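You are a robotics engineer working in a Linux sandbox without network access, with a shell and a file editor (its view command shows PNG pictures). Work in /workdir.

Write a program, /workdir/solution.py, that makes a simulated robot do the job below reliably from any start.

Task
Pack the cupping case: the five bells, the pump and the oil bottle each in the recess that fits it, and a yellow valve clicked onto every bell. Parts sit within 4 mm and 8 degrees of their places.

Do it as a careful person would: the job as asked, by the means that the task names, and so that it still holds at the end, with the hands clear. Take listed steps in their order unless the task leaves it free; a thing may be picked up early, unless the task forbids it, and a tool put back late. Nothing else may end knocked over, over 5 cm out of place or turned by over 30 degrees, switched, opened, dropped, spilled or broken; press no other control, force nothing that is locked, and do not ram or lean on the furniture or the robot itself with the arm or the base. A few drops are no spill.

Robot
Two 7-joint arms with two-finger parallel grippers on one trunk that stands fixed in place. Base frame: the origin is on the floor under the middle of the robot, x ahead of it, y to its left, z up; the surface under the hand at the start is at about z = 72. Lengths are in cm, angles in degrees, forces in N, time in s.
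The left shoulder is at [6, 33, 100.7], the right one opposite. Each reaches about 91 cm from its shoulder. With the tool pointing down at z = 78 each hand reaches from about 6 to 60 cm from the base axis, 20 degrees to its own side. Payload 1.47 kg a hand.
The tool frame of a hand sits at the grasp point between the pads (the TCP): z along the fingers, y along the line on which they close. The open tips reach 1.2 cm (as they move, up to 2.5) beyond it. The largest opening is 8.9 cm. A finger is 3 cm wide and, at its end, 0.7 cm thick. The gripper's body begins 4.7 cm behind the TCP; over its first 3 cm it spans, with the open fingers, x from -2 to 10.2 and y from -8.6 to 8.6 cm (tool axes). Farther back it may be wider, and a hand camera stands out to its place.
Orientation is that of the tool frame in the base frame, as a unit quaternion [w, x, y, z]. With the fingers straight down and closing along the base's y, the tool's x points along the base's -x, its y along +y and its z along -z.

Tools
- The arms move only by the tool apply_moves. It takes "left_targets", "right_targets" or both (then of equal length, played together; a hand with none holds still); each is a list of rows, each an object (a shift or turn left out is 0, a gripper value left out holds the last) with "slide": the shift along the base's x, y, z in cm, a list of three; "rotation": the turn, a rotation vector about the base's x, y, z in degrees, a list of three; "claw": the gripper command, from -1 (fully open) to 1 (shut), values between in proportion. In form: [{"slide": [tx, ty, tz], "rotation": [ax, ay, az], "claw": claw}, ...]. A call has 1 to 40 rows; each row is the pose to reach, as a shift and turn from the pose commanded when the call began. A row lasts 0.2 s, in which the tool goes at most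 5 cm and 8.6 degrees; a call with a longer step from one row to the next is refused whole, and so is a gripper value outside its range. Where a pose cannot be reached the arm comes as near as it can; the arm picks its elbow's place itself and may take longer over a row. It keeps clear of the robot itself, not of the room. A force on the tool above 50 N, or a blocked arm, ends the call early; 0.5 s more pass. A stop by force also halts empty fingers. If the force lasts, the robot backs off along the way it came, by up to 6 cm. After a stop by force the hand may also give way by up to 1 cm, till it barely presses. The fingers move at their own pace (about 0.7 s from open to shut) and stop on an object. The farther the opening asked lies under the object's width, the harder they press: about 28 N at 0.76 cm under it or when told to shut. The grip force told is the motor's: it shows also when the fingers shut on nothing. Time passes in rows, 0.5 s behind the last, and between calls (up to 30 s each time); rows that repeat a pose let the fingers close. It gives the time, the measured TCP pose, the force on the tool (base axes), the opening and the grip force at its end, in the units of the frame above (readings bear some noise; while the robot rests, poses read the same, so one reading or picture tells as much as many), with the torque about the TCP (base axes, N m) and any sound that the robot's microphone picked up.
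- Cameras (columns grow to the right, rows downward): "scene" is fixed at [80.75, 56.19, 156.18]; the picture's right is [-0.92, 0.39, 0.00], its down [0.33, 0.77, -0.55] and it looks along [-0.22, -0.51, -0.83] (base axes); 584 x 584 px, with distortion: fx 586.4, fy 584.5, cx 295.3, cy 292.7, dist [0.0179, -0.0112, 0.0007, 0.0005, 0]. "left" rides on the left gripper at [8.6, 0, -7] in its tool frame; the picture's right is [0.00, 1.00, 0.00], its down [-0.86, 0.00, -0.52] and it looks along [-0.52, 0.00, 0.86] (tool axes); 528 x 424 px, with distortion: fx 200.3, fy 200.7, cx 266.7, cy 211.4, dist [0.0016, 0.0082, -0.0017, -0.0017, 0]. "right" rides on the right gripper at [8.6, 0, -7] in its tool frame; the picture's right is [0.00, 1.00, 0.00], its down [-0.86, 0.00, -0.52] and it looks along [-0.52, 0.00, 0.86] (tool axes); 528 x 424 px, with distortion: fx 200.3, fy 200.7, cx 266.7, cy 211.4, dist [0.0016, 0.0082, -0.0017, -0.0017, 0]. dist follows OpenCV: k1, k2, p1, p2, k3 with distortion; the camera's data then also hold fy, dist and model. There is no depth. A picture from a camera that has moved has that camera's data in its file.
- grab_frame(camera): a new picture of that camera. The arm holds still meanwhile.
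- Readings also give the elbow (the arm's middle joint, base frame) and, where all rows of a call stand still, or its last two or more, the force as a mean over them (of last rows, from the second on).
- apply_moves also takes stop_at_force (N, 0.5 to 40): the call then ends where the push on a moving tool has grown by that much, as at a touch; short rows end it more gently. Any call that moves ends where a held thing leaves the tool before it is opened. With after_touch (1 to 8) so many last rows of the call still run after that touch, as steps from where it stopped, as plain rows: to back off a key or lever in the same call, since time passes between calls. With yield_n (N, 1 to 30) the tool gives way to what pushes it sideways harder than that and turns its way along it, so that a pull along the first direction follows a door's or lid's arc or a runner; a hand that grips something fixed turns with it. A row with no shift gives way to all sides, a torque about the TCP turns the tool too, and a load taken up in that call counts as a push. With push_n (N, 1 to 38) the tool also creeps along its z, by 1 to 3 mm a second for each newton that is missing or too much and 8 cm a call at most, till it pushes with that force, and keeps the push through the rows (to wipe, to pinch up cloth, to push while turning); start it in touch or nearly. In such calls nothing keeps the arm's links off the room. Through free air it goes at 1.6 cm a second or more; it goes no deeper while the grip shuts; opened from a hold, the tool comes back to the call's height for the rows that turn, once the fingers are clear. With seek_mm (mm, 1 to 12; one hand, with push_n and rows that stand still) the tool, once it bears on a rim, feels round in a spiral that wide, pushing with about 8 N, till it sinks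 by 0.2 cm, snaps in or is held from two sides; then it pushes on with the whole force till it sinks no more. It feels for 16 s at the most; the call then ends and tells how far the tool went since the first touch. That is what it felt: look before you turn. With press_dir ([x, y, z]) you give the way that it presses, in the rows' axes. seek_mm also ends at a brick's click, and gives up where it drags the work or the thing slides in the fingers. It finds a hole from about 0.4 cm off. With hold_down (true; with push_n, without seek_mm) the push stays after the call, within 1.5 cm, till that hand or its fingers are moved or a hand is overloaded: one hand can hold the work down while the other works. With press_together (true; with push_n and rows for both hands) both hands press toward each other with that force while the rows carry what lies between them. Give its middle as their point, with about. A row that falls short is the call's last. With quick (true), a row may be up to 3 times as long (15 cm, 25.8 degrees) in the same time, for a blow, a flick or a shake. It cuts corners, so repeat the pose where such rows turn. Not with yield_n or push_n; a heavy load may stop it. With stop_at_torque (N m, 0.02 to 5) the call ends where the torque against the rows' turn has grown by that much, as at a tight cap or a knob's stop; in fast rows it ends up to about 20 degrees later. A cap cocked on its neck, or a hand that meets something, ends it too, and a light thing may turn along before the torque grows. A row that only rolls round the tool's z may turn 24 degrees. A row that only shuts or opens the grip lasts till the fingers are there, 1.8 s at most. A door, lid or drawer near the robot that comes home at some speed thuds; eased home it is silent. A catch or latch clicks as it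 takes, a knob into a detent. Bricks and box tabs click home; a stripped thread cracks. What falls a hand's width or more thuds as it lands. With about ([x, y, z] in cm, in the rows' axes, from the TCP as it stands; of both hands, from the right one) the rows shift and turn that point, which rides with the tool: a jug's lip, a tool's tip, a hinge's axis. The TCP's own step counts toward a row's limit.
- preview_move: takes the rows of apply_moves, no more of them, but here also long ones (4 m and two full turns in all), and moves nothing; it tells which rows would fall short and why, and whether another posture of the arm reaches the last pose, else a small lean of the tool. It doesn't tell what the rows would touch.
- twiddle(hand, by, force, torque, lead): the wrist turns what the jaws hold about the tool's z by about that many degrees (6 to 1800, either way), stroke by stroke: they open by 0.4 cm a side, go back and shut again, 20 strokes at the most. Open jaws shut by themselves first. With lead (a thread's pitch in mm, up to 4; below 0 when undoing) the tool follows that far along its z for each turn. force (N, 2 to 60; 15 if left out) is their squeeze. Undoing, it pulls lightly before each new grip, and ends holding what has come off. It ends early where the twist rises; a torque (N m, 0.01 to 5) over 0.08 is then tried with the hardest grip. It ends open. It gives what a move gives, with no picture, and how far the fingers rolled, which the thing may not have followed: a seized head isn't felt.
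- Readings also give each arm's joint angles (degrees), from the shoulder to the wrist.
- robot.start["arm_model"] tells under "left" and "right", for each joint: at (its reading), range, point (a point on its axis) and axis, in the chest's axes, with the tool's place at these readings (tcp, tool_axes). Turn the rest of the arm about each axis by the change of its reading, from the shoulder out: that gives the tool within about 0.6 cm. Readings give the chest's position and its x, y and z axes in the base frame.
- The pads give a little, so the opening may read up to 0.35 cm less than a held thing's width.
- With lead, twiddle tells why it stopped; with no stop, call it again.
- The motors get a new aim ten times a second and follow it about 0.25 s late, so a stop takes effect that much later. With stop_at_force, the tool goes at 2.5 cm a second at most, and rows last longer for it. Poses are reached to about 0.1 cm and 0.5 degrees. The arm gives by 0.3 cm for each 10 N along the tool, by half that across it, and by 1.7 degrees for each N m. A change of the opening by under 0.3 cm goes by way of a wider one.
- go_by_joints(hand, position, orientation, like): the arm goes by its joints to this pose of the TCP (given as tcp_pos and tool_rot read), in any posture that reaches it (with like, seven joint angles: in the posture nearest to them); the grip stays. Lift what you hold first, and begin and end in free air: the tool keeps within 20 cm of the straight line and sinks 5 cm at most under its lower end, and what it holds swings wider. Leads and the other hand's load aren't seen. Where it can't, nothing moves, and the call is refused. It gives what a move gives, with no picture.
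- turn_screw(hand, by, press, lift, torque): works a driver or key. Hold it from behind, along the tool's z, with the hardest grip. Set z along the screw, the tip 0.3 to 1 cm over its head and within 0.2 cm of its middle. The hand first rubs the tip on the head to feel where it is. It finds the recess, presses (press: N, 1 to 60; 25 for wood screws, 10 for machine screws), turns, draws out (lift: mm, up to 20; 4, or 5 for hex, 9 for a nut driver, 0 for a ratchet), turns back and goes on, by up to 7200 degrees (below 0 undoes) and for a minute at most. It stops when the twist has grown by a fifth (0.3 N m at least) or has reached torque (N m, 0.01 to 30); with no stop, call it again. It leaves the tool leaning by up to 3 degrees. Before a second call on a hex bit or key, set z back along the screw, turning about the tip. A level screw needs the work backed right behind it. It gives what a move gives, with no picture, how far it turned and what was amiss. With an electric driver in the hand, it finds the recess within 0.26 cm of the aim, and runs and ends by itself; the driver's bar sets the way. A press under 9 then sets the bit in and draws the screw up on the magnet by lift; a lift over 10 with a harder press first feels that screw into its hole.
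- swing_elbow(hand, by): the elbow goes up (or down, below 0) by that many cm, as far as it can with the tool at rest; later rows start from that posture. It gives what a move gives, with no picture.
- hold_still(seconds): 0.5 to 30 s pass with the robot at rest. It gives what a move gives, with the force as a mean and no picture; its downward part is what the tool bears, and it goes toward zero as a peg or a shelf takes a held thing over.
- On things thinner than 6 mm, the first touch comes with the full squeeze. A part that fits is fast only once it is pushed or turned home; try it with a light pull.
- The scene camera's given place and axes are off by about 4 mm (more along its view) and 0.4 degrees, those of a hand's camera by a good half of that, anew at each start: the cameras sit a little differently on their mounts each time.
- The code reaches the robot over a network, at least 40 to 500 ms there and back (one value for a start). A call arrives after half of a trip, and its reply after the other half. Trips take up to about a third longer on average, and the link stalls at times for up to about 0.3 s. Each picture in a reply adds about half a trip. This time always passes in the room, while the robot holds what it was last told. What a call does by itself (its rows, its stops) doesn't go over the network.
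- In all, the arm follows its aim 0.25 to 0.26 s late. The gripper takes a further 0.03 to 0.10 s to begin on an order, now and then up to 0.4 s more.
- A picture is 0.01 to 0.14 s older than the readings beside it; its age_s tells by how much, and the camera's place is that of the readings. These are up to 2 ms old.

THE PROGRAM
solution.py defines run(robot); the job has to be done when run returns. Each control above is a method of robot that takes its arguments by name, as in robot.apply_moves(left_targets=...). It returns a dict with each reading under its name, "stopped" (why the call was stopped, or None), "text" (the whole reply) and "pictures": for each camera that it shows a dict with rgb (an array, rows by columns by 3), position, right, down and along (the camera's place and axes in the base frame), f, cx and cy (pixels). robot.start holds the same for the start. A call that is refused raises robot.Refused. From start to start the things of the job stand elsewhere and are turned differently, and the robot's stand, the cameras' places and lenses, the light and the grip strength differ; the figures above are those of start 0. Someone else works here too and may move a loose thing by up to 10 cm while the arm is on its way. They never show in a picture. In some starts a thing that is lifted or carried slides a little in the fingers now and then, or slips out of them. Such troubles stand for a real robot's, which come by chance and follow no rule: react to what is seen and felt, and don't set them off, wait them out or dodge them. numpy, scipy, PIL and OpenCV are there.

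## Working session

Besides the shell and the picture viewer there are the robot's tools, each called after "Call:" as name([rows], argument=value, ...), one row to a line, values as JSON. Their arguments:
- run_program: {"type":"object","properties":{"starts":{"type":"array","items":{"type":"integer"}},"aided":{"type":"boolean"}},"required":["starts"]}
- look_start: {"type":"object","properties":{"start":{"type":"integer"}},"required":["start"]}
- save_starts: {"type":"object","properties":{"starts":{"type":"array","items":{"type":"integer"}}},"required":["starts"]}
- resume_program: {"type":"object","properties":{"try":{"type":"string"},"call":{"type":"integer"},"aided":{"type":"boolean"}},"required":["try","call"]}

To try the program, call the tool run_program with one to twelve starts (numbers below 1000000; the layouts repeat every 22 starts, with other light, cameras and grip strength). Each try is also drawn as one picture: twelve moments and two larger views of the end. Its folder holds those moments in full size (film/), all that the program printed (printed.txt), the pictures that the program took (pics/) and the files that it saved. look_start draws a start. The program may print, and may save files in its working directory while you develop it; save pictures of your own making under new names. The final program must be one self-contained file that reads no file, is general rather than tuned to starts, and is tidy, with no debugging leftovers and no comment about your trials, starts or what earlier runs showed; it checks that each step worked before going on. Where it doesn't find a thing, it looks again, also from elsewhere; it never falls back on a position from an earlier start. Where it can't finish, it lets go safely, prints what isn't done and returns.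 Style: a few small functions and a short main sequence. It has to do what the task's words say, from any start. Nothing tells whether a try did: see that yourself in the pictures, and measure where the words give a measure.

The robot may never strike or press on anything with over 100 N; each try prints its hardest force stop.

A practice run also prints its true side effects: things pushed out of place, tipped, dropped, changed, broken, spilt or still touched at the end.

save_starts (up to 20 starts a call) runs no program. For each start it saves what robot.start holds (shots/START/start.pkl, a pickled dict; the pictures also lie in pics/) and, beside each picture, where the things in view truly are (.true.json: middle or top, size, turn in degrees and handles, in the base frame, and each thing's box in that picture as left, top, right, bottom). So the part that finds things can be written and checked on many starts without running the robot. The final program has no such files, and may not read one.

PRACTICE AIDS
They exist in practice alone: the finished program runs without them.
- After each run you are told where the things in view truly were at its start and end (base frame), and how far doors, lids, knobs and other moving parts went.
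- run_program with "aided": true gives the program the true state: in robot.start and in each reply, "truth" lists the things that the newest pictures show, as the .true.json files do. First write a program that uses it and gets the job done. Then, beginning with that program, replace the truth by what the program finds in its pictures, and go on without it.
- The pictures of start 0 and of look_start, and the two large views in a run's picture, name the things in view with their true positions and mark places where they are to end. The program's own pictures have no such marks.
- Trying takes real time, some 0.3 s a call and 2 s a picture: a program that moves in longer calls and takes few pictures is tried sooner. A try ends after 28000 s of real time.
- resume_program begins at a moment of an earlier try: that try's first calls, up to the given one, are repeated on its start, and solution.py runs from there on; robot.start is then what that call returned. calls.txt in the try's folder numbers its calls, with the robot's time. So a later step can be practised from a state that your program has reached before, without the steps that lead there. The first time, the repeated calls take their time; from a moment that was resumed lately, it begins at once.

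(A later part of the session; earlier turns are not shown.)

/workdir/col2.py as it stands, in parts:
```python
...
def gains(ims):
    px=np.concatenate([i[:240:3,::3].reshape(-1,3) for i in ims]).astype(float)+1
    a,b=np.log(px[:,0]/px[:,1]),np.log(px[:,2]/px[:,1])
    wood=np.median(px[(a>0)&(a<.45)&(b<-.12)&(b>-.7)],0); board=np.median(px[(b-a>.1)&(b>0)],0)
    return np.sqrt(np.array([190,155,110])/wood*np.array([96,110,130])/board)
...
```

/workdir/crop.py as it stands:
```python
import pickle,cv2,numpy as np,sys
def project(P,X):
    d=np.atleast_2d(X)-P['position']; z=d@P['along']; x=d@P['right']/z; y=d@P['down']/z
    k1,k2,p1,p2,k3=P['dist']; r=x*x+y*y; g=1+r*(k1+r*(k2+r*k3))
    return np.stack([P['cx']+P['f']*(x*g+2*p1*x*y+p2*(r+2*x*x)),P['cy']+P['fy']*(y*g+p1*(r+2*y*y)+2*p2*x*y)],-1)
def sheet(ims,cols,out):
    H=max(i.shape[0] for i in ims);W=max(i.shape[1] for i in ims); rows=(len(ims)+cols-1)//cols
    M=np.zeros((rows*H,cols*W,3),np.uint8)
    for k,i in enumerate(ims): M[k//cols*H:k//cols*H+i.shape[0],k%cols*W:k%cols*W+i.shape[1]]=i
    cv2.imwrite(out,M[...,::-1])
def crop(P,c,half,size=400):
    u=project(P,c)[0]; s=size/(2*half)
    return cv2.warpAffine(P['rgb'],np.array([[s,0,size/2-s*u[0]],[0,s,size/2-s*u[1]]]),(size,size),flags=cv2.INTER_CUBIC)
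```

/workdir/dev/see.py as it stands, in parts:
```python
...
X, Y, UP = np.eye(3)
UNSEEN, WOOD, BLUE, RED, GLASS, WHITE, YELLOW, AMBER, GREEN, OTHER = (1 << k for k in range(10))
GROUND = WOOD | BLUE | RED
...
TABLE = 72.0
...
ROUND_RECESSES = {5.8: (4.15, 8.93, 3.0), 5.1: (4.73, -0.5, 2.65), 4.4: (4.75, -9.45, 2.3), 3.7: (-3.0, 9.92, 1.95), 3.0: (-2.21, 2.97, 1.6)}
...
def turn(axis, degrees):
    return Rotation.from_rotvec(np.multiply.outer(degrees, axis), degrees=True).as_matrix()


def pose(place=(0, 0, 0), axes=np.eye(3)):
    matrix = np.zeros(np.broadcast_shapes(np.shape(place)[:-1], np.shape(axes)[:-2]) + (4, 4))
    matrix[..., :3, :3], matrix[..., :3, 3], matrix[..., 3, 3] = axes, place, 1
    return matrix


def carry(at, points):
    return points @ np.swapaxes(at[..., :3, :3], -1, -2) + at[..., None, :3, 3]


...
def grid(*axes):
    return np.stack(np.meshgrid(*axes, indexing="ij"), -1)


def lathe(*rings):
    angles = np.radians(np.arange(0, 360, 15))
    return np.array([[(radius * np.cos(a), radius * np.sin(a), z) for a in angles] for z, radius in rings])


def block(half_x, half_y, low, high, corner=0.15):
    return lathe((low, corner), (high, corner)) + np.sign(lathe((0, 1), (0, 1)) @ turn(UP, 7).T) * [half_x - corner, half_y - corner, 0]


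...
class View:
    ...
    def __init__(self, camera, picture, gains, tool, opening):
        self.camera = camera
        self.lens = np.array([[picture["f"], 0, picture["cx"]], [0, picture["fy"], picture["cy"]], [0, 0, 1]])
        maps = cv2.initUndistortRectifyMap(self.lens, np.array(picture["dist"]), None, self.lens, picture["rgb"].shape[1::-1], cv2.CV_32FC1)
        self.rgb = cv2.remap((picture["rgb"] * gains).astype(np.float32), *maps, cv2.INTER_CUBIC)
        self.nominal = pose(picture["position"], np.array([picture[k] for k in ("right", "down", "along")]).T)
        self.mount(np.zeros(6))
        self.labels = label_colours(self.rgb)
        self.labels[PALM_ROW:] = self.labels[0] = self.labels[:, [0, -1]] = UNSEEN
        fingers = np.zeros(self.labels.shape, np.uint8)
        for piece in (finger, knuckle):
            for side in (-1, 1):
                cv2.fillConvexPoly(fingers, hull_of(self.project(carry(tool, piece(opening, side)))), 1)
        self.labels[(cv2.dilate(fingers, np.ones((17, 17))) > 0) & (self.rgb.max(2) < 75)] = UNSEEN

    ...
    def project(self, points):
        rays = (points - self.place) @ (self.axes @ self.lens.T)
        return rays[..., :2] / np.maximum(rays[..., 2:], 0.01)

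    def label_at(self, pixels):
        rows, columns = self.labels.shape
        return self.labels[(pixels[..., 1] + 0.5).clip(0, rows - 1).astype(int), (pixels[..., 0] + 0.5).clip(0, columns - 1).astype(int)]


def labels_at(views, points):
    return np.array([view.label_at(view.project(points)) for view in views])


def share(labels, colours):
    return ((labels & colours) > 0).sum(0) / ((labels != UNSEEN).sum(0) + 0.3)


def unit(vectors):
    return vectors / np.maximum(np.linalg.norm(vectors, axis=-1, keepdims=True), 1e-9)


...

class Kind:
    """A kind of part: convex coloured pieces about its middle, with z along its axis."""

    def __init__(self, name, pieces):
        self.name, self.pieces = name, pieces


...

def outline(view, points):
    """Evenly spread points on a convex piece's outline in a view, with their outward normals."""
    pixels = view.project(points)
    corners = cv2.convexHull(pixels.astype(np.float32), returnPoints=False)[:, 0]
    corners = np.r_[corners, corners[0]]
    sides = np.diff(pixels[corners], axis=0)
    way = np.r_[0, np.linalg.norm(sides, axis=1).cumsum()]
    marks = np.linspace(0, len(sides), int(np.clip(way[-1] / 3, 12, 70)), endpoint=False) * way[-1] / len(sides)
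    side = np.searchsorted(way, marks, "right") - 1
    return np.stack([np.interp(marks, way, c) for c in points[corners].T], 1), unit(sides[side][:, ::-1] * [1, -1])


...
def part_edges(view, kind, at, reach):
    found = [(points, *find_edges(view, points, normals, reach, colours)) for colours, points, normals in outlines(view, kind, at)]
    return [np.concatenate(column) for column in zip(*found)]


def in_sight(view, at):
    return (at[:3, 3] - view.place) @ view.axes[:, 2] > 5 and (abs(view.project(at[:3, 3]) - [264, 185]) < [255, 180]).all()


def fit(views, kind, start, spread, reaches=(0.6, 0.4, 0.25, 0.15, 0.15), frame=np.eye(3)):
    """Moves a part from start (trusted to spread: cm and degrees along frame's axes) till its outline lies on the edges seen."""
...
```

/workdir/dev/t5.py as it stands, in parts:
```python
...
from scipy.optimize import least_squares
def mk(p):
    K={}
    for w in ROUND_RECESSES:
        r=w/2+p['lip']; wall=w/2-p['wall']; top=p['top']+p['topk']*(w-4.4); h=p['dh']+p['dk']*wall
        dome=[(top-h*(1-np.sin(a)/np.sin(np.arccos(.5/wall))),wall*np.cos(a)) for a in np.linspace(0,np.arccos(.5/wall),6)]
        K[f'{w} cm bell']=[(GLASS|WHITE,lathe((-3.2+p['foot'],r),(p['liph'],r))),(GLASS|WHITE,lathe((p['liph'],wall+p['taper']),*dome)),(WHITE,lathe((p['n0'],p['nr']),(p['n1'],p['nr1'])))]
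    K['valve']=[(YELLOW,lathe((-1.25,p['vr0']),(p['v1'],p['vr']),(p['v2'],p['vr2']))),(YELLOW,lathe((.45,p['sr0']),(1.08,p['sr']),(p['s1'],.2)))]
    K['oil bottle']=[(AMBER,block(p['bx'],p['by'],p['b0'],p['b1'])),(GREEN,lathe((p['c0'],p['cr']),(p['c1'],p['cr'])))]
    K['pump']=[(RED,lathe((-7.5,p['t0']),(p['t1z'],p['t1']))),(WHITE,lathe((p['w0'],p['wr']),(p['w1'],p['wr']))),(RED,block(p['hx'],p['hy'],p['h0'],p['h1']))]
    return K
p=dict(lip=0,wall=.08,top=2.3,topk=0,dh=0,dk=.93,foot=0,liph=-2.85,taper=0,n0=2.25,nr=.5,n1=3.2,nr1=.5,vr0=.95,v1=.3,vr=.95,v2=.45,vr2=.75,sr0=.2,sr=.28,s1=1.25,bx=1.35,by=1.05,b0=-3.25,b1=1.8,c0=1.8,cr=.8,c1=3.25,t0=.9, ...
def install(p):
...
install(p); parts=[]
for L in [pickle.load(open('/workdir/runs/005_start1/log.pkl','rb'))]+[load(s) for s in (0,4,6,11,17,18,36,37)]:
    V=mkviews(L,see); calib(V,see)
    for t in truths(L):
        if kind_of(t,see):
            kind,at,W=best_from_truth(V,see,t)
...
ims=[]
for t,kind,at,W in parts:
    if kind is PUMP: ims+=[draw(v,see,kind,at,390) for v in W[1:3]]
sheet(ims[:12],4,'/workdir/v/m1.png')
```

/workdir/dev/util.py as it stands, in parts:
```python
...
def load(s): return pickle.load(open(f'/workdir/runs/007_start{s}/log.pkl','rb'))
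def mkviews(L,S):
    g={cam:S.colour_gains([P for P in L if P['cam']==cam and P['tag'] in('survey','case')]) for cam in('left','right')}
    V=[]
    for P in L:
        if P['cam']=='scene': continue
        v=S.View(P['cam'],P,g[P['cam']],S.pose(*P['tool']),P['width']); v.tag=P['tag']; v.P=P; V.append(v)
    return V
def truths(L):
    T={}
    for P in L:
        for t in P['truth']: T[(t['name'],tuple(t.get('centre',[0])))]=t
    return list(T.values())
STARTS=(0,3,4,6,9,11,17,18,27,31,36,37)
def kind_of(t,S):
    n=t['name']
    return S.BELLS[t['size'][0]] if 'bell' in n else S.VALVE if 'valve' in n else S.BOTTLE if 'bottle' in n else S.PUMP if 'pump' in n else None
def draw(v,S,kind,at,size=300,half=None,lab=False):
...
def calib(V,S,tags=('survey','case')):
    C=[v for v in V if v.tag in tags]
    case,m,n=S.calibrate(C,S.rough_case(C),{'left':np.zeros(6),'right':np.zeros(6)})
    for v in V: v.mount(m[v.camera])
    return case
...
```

View /workdir/v/m1.png

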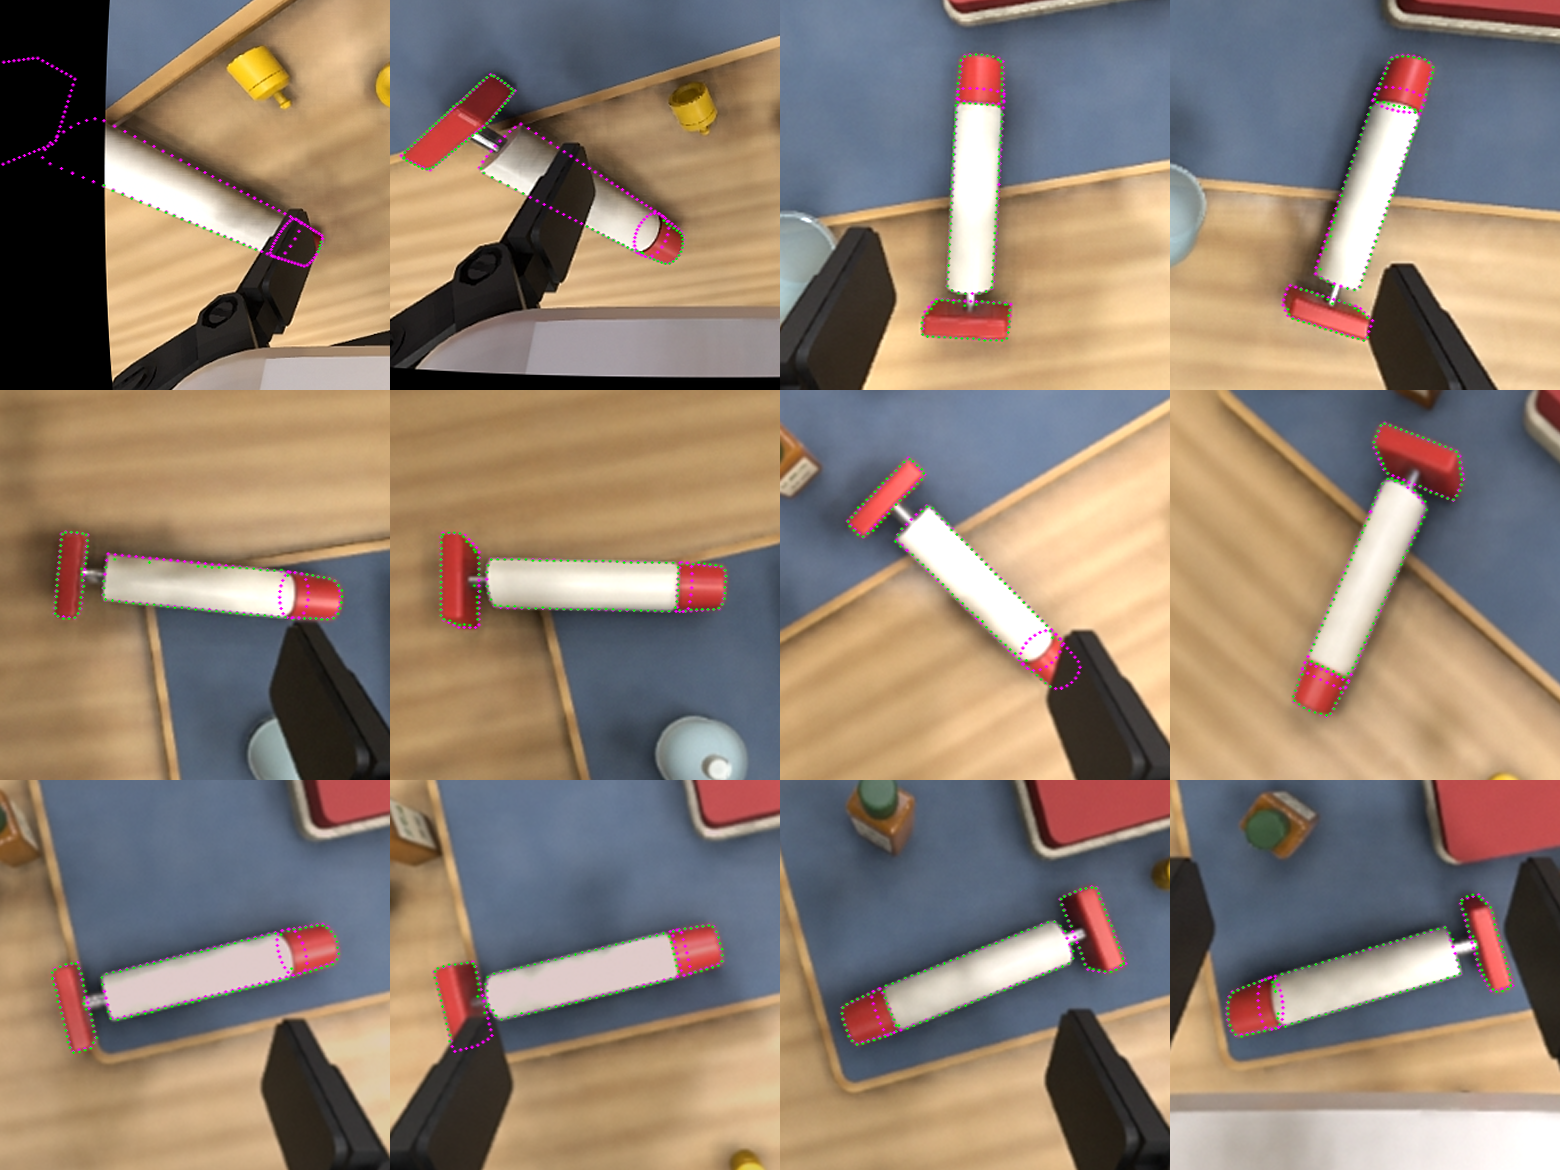

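```bash
cd /workdir && python - <<'E'
s=open('dev/see.py').read()
a=s.index("class Kind"); b=s.index("def outline(")
s=s[:a]+'''def spin(step):
    return turn(UP, np.arange(0, 360, step))


def tipped(*angles, rolls=(0,), step=20):
    return np.array([heading @ turn(Y, angle) @ turn(UP, roll) for angle in angles for roll in rolls for heading in spin(step)])


class Kind:
    """A kind of part: convex coloured pieces about its middle, with z along its axis."""

    def __init__(self, name, pieces, width, rests):
        self.name, self.pieces, self.width, self.rests = name, pieces, width, rests
        self.points = np.concatenate([rings.reshape(-1, 3) for _, rings in pieces])


def bell(width):
    wall, top = width / 2 - 0.08, 1.37 + 0.2 * width
    last = np.arccos(0.5 / wall)
    dome = [(top - (0.42 + 0.81 * wall) * (1 - np.sin(a) / np.sin(last)), wall * np.cos(a)) for a in np.linspace(0, last, 6)]
    pieces = [(GLASS | WHITE, lathe((-2.8, wall), *dome)), (GLASS | WHITE, lathe((-3.15, width / 2), (-2.8, width / 2))), (WHITE, lathe((2.25, 0.53), (3.15, 0.5)))]
    return Kind(f"{width} cm bell", pieces, width, np.r_[[np.eye(3)], tipped(15, step=90), tipped(92, 115)])


BELLS = {width: bell(width) for width in ROUND_RECESSES}
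VALVE = Kind("valve", [(YELLOW, lathe((-1.25, 0.9), (0.22, 0.91), (0.45, 0.7))), (YELLOW, lathe((0.45, 0.19), (1.2, 0.24)))], 1.9, np.r_[[np.eye(3)], tipped(90, 126, step=30)])
BOTTLE = Kind("oil bottle", [(AMBER, block(1.3, 1.0, -3.15, 1.7)), (GREEN, lathe((1.85, 0.79), (3.25, 0.79)))], 2.1, np.r_[spin(20)[:9], tipped(90, rolls=(0, 90), step=15)])
PUMP = Kind("pump", [(WHITE, lathe((-5.7, 1.26), (5.0, 1.26))), (RED, lathe((-7.5, 1.1), (-5.7, 1.22))), (RED, block(2.27, 1.1, 6.33, 7.47))], 2.5, tipped(90, rolls=(90,), step=8))


'''+s[b:]
s=s.replace("corner=0.15","corner=0.25")
s=s.replace("cv2.remap((picture[\"rgb\"] * gains).astype(np.float32),","cv2.remap((picture[\"rgb\"] * gains).clip(0, 255 * gains.min()).astype(np.float32),")
s+='''

def support(views, kind, at):
    """The share of the part's visible outline that lies on an edge of its colour."""
    hits, total = 0, 15
    for view in views:
        if in_sight(view, at):
            _, offsets, rates, found, seen = part_edges(view, kind, at, 3)
            hits += (found & (abs(offsets) < np.maximum(1, 0.1 * np.linalg.norm(rates, axis=1)))).sum()
            total += seen.sum()
    return hits / total


def nearest(views, at, count=5):
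    clear = [view for view in views if in_sight(view, at) and view.label_at(view.project(at[:3, 3])) != UNSEEN]
    return sorted(clear, key=lambda view: np.linalg.norm(view.place - at[:3, 3]))[:count]


def peaks(points, score, blur, apart, count):
    score = ndimage.gaussian_filter(score, blur / 0.5, mode="constant")
    keep = score > 0.25
    points, score = points[keep], score[keep]
    for _ in range(count):
        if score.any():
            top = points[score.argmax()]
            score = score * (np.linalg.norm(points - top, axis=1) > apart)
            yield top


def guesses(views, kind, seed, anchor, count):
    """The poses near seed in which the part covers most of its own colours."""
    reach = np.linspace(-3, 3, 7) if kind is PUMP else (-0.6, 0, 0.6)
    shifts = grid((-0.4, 0.4), (-0.4, 0.4), reach).reshape(-1, 3) - UP * anchor
    poses = pose(seed, kind.rests)[:, None] @ pose(shifts)
    score = 0
    for colours, rings in kind.pieces:
        middle = rings.mean((0, 1))
        inner = np.concatenate([middle + (rings[:, ::4].reshape(-1, 3) - middle) * scale for scale in (0.45, 0.85)])
        labels = labels_at(views, carry(poses, inner))
        score += (share(labels, colours) - share(labels, GROUND & ~colours)).mean(-1) * np.ptp(rings, axis=(0, 1)).prod() ** 0.3
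    return [poses[k, score[k].argmax()] for k in np.argsort(-score.max(1))[:count]]


class Part:
    def __init__(self, kind, at, views):
        self.kind, self.at, self.views = kind, at, views
        self.support = support(views, kind, at)


def find_parts(views, middle):
    points = grid(np.arange(26, middle[0] + 30, 0.5), middle[1] + np.arange(-48, 48, 0.5), TABLE + np.arange(0.25, 10.5, 0.5))
    labels = labels_at(views, points)
    solid = share(labels, GROUND) < 0.3
    candidates = []
    for kinds, colour, anchor, blur, apart, count in ((BELLS.values(), GLASS, -0.5, 0.8, 3.5, 9), ([VALVE], YELLOW, -0.4, 0.4, 1.8, 12), ([BOTTLE], GREEN, 2.5, 0.4, 2, 0), ([PUMP], WHITE, -0.3, 0.7, 4, 4)):
        score = share(labels, colour) * solid
        if colour == GREEN:
            score, count = score * (ndimage.uniform_filter(score.max(2), 9) < 0.4)[..., None], 6
        for seed in peaks(points, score, blur, apart, count):
            near = nearest(views, pose(seed))
            for kind in kinds if len(near) > 1 else ():
                for start in guesses(near, kind, seed, anchor, 2 if colour == GLASS else 4):
                    candidates.append(Part(kind, fit(near, kind, start, [1, 1, 1, 20, 20, 20]), near))
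    parts = []
    for part in sorted(candidates, key=lambda part: -part.support):
        apart = all(np.linalg.norm(part.at[:3, 3] - other.at[:3, 3]) > 0.4 * (part.kind.width + other.kind.width) for other in parts)
        if part.support > 0.3 and apart and sum(other.kind is part.kind for other in parts) < (5 if part.kind is VALVE else 1):
            parts.append(part)
    return parts, candidates
'''
open('dev/see.py','w').write(s)
E
cat > dev/t6.py <<'E'
from util import *
import see
from see import *
err={}
for s in STARTS:
    L=load(s); V=mkviews(L,see); case=calib(V,see); S=[v for v in V if v.tag=='survey']; T=[t for t in truths(L) if kind_of(t,see)]
    t0=time.time(); parts,cands=find_parts(S,case[:3,3]); out=[]
    for p in parts:
        t=min([t for t in T if kind_of(t,see) is p.kind],key=lambda t:np.linalg.norm(p.at[:3,3]-t['centre'])); e=p.at[:3,3]-t['centre']
        tilt=np.degrees(np.arccos(p.at[2,2] if p.kind is not PUMP else abs(p.at[2,1])))
        err.setdefault(p.kind.name,[]).append([*e,tilt-t['tilt'],p.support])
        if np.linalg.norm(e)>.25 or abs(tilt-t['tilt'])>7 or p.support<.55: out.append((p.kind.name,p.at[:3,3].round(1),e.round(2),round(tilt),t['tilt'],round(p.support,2),len(p.views)))
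    fp=[c for c in cands if min(np.linalg.norm(c.at[:3,3]-t['centre']) for t in T)>3]
    ws=[c.support for c in cands if 'bell' in c.kind.name and not any(p.kind is c.kind and np.linalg.norm(p.at[:3,3]-c.at[:3,3])<2 for p in parts)]
    print(s,len(parts),len(T),'t %.1f'%(time.time()-t0),'false',[(c.kind.name,c.at[:3,3].round(),round(c.support,2)) for c in sorted(fp,key=lambda c:-c.support)[:2]],'wrong size %.2f'%max(ws))
    for o in out: print('    ',*o)
for k,e in err.items(): print(k,np.median(e,0),1.48*np.median(abs(e-np.median(e,0)),0),np.min(e,0)[-1].round(2))
E
time python dev/t6.py
```

```text
0 11 12 t 4.3 false [('valve', array([ 84., -32.,  75.]), np.float64(0.32)), ('pump', array([27.,  9., 76.]), np.float64(0.31))] wrong size 0.44
     valve [71.2 34.2 74.1] [-0.06 -0.04  0.01] 8 0 0.73 5
     valve [ 55.8 -11.7  74.1] [-0.07 -0.    0.01] 7 0 0.62 5
     valve [ 83.8 -31.7  75.5] [ 10.9  -25.42   1.38] 77 0 0.32 2
     valve [ 71.6 -25.   77.5] [ -1.28 -18.66   3.39] 130 0 0.31 2
3 9 12 t 4.2 false [('pump', array([ 84., -36.,  74.]), np.float64(0.2)), ('pump', array([ 82., -36.,  74.]), np.float64(0.2))] wrong size 0.49
     valve [40.5 15.6 73.2] [ 0.12 -0.03  0.02] 10 0 0.68 5
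4 10 12 t 3.1 false [('pump', array([ 73., -41.,  73.]), np.float64(0.14)), ('pump', array([ 73., -41.,  73.]), np.float64(0.12))] wrong size 0.46
     valve [ 68.5 -28.6  74.1] [-0.07  0.08  0.05] 9 0 0.69 5
     valve [ 58.4 -24.2  74.2] [-0.08  0.06  0.05] 8 0 0.65 5
6 10 12 t 3.6 false [('5.1 cm bell', array([ 49., -27.,  79.]), np.float64(0.57)), ('5.1 cm bell', array([ 49., -27.,  79.]), np.float64(0.53))] wrong size 0.57
     valve [ 64.9 -31.9  73.2] [ 0.   -0.18 -0.88] 158 0 0.7 5
     valve [40.  -3.1 72.7] [-0.35  0.03 -0.48] 132 0 0.59 5
     oil bottle [54.5 15.8 76.2] [0.04 0.03 0.09] 1 0 0.53 4
     valve [ 61.2 -35.   73.3] [0.07 0.59 0.34] 7 86 0.51 4
9 10 13 t 3.7 false [('4.4 cm bell', array([ 71., -18.,  79.]), np.float64(0.33)), ('3.0 cm bell', array([ 71., -19.,  79.]), np.float64(0.27))] wrong size 0.46
     valve [ 63.  -18.4  73.2] [-0.03 -0.11 -0.87] 163 0 0.66 5
     valve [43.8  9.5 72.9] [ 0.02 -0.12 -0.03] 117 90 0.55 5
11 8 12 t 3.2 false [('valve', array([ 65., -34.,  80.]), np.float64(0.35)), ('valve', array([ 65., -34.,  80.]), np.float64(0.3))] wrong size 0.49
     oil bottle [60.5 31.5 75.3] [-0.06  0.    0.12] 0 0 0.47 2
     valve [ 65.4 -33.9  80.3] [ 18.35 -13.72   6.22] 18 0 0.35 2
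17 10 12 t 3.3 false [('3.7 cm bell', array([85., 30., 76.]), np.float64(0.32)), ('3.0 cm bell', array([85., 30., 76.]), np.float64(0.31))] wrong size 0.48
     valve [41.4 16.  73.2] [ 0.04 -0.05  0.01] 9 0 0.68 5
     oil bottle [60.8 23.1 76.1] [-0.03  0.04 -0.  ] 2 0 0.47 3
     valve [ 65.6 -34.3  79.3] [ 17.82 -30.06   5.2 ] 135 0 0.31 2
18 9 12 t 2.8 false [('5.8 cm bell', array([43., -4., 77.]), np.float64(0.1)), ('5.8 cm bell', array([43., -5., 76.]), np.float64(0.08))] wrong size 0.45
     valve [83.5  4.5 72.8] [ 0.12  0.11 -0.14] 102 90 0.69 5
27 12 12 t 2.8 false [('valve', array([ 67., -30.,  78.]), np.float64(0.21)), ('valve', array([ 67., -30.,  78.]), np.float64(0.21))] wrong size 0.53
     valve [ 55.6 -11.8  74.1] [ 0.02  0.07 -0.02] 10 0 0.78 5
     valve [ 63.4 -14.5  73.4] [-0.02 -0.31 -0.71] 136 0 0.55 5
     oil bottle [59.6 30.8 76.1] [-0.04  0.   -0.01] 1 0 0.42 2
31 10 12 t 3.2 false [('3.0 cm bell', array([ 72., -20.,  73.]), np.float64(0.24)), ('valve', array([ 80., -45.,  73.]), np.float64(0.2))] wrong size 0.48
     valve [ 63.1 -18.2  74. ] [ 0.05  0.11 -0.08] 11 0 0.62 5
     valve [43.8  9.6 72.8] [-0.02 -0.02 -0.13] 121 90 0.56 5
36 11 12 t 3.4 false [('valve', array([ 65., -29.,  80.]), np.float64(0.4)), ('valve', array([ 66., -30.,  79.]), np.float64(0.33))] wrong size 0.53
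     valve [ 65.8 -17.2  74.1] [0.02 0.09 0.02] 12 0 0.72 5
     valve [51.8 21.7 73.1] [-0.14  0.09 -0.97] 165 0 0.7 5
     valve [35.8 12.3 72.7] [-0.19  0.06 -0.49] 137 0 0.59 5
     valve [40.2 24.2 72.3] [-0.29  0.1  -0.95] 151 0 0.56 4
     valve [ 65.4 -29.2  80.3] [ -0.39 -11.95   6.16] 6 0 0.4 2
37 10 12 t 4.3 false [('valve', array([ 65., -30.,  80.]), np.float64(0.36)), ('valve', array([ 66., -30.,  79.]), np.float64(0.36))] wrong size 0.46
     valve [ 65.  -29.8  79.7] [ 22.03 -12.41   6.51] 128 0 0.36 2
     valve [ 66.3 -29.8  78.9] [ 23.34 -12.45   5.69] 8 0 0.36 2
5.1 cm bell [-0.01  0.01 -0.01  0.76  0.86] [0.03 0.02 0.05 0.52 0.03] 0.8
3.7 cm bell [-0.01  0.01  0.03  0.74  0.81] [0.03 0.02 0.05 0.56 0.06] 0.66
4.4 cm bell [-0.02  0.02  0.    0.99  0.83] [0.03 0.03 0.03 0.39 0.06] 0.75
5.8 cm bell [-0.01  0.02  0.05  0.78  0.85] [0.06 0.04 0.04 0.69 0.04] 0.75
3.0 cm bell [ 0.01 -0.01  0.05  1.23  0.79] [0.05 0.06 0.03 0.55 0.05] 0.63
valve [-0.01 -0.01  0.02  9.56  0.65] [ 0.09  0.11  0.08 10.22  0.08] 0.31
pump [-0.    0.02  0.01  0.4   0.7 ] [0.02 0.03 0.07 0.46 0.04] 0.66
oil bottle [-0.04  0.01  0.04  1.22  0.57] [0.02 0.02 0.06 0.32 0.05] 0.42
real	0m54.058s
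user	0m54.096s
sys	0m0.609s
```

```bash
cd /workdir && cat > dev/t7.py <<'E'
from util import *
import see
from see import *
for s in (0,3,4,11,18,37):
    L=load(s); V=mkviews(L,see); case=calib(V,see); S=[v for v in V if v.tag=='survey']; T=[t for t in truths(L) if kind_of(t,see) in (VALVE,BOTTLE)]
    for t in T:
        k=kind_of(t,see); c=np.array(t['centre'])+(UP*2.5 if k is BOTTLE and t['tilt']<20 else 0)
        pts=c+grid(*[np.arange(-2,2.1,.5)]*3); lab=labels_at(S,pts); col=YELLOW if k is VALVE else GREEN
        sc=ndimage.gaussian_filter(share(lab,col)*(share(lab,GROUND)<.3),.8,mode='constant')
        if sc.max()<.33: print(s,k.name,c,round(sc.max(),2),lab[:,4,4,4],len(nearest(S,pose(c))))
E
python dev/t7.py
```

```text
37 oil bottle [41.9  7.2 73. ] 0.25 [512   1   1   1  32 256 512   1   1  32 512 512] 5
```

```bash
cd /workdir && cat > dev/t5b.py <<'E'
exec(open('/workdir/dev/t5.py').read().split("def mk(p)")[0])
src=open('/workdir/dev/t5.py').read()
src=src.replace("""top=p['top']+p['topk']*(w-4.4); h=p['dh']+p['dk']*wall""","""k=w-4.4""")
src=src.replace("""dome=[(top-h*(1-np.sin(a)/np.sin(np.arccos(.5/wall))),wall*np.cos(a)) for a in np.linspace(0,np.arccos(.5/wall),6)]""",
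"""dome=[(p['z%d'%i]+p['k%d'%i]*k,.5+(wall-.5)*f) for i,f in enumerate((1,.93,.75,.42,0))]""")
src=src.replace("p=dict(lip=0,wall=.08,top=2.3,topk=0,dh=0,dk=.93,","p=dict(lip=0,wall=.08,z0=.2,z1=.9,z2=1.5,z3=2.,z4=2.2,k0=-.2,k1=-.1,k2=0,k3=0,k4=0,")
src=src.replace("(0,4,6,11,17,18,36,37)","(0,4,6,9,11,17,18,37)").replace("if kind_of(t,see):","if 'bell' in t['name']:")
exec(src.split("ims=[]\nfor t,kind")[0])
ims=[]
for t,kind,at,W in parts:
    if t['tilt']>5: ims+=[draw(v,see,kind,at,390) for v in W[:1]]
for t,kind,at,W in parts[:10]:
    v=min(W,key=lambda v:abs(unit(v.place-at[:3,3])[2])); ims.append(draw(v,see,kind,at,390))
sheet(ims[:12],4,'/workdir/v/m1.png')
E
python dev/t5b.py
```

```text
11695 0.42201651828716535
11682 0.3299500077171871
11695 0.31869508287584836
11689 0.31572209960401665
11688 0.3119958469737725
11688 0.3128348848588405
{'lip': 0.03, 'wall': 0.09, 'z0': 0.3, 'z1': 0.73, 'z2': 1.42, 'z3': 1.93, 'z4': 2.19, 'k0': 0.01, 'k1': 0.03, 'k2': 0.04, 'k3': -0.08, 'k4': -0.06, 'foot': 0.11, 'liph': -2.74, 'taper': -0.05, 'n0': 2.24, 'nr': 0.53, 'n1': 3.14, 'nr1': 0.49, 'vr0': 0.95, 'v1': 0.3, 'vr': 0.95, 'v2': 0.45, 'vr2': 0.75, 'sr0': 0.2, 'sr': 0.28, 's1': 1.25, 'bx': 1.35, 'by': 1.05, 'b0': -3.25, 'b1': 1.8, 'c0': 1.8, 'cr': 0.8, 'c1': 3.25, 't0': 0.9, 't1z': -5.7, 't1': 1.1, 'w0': -5.7, 'wr': 1.25, 'w1': 4.7, 'hx': 2.3, 'hy': 0.6, 'h0': 6.2, 'h1': 7.5}
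```

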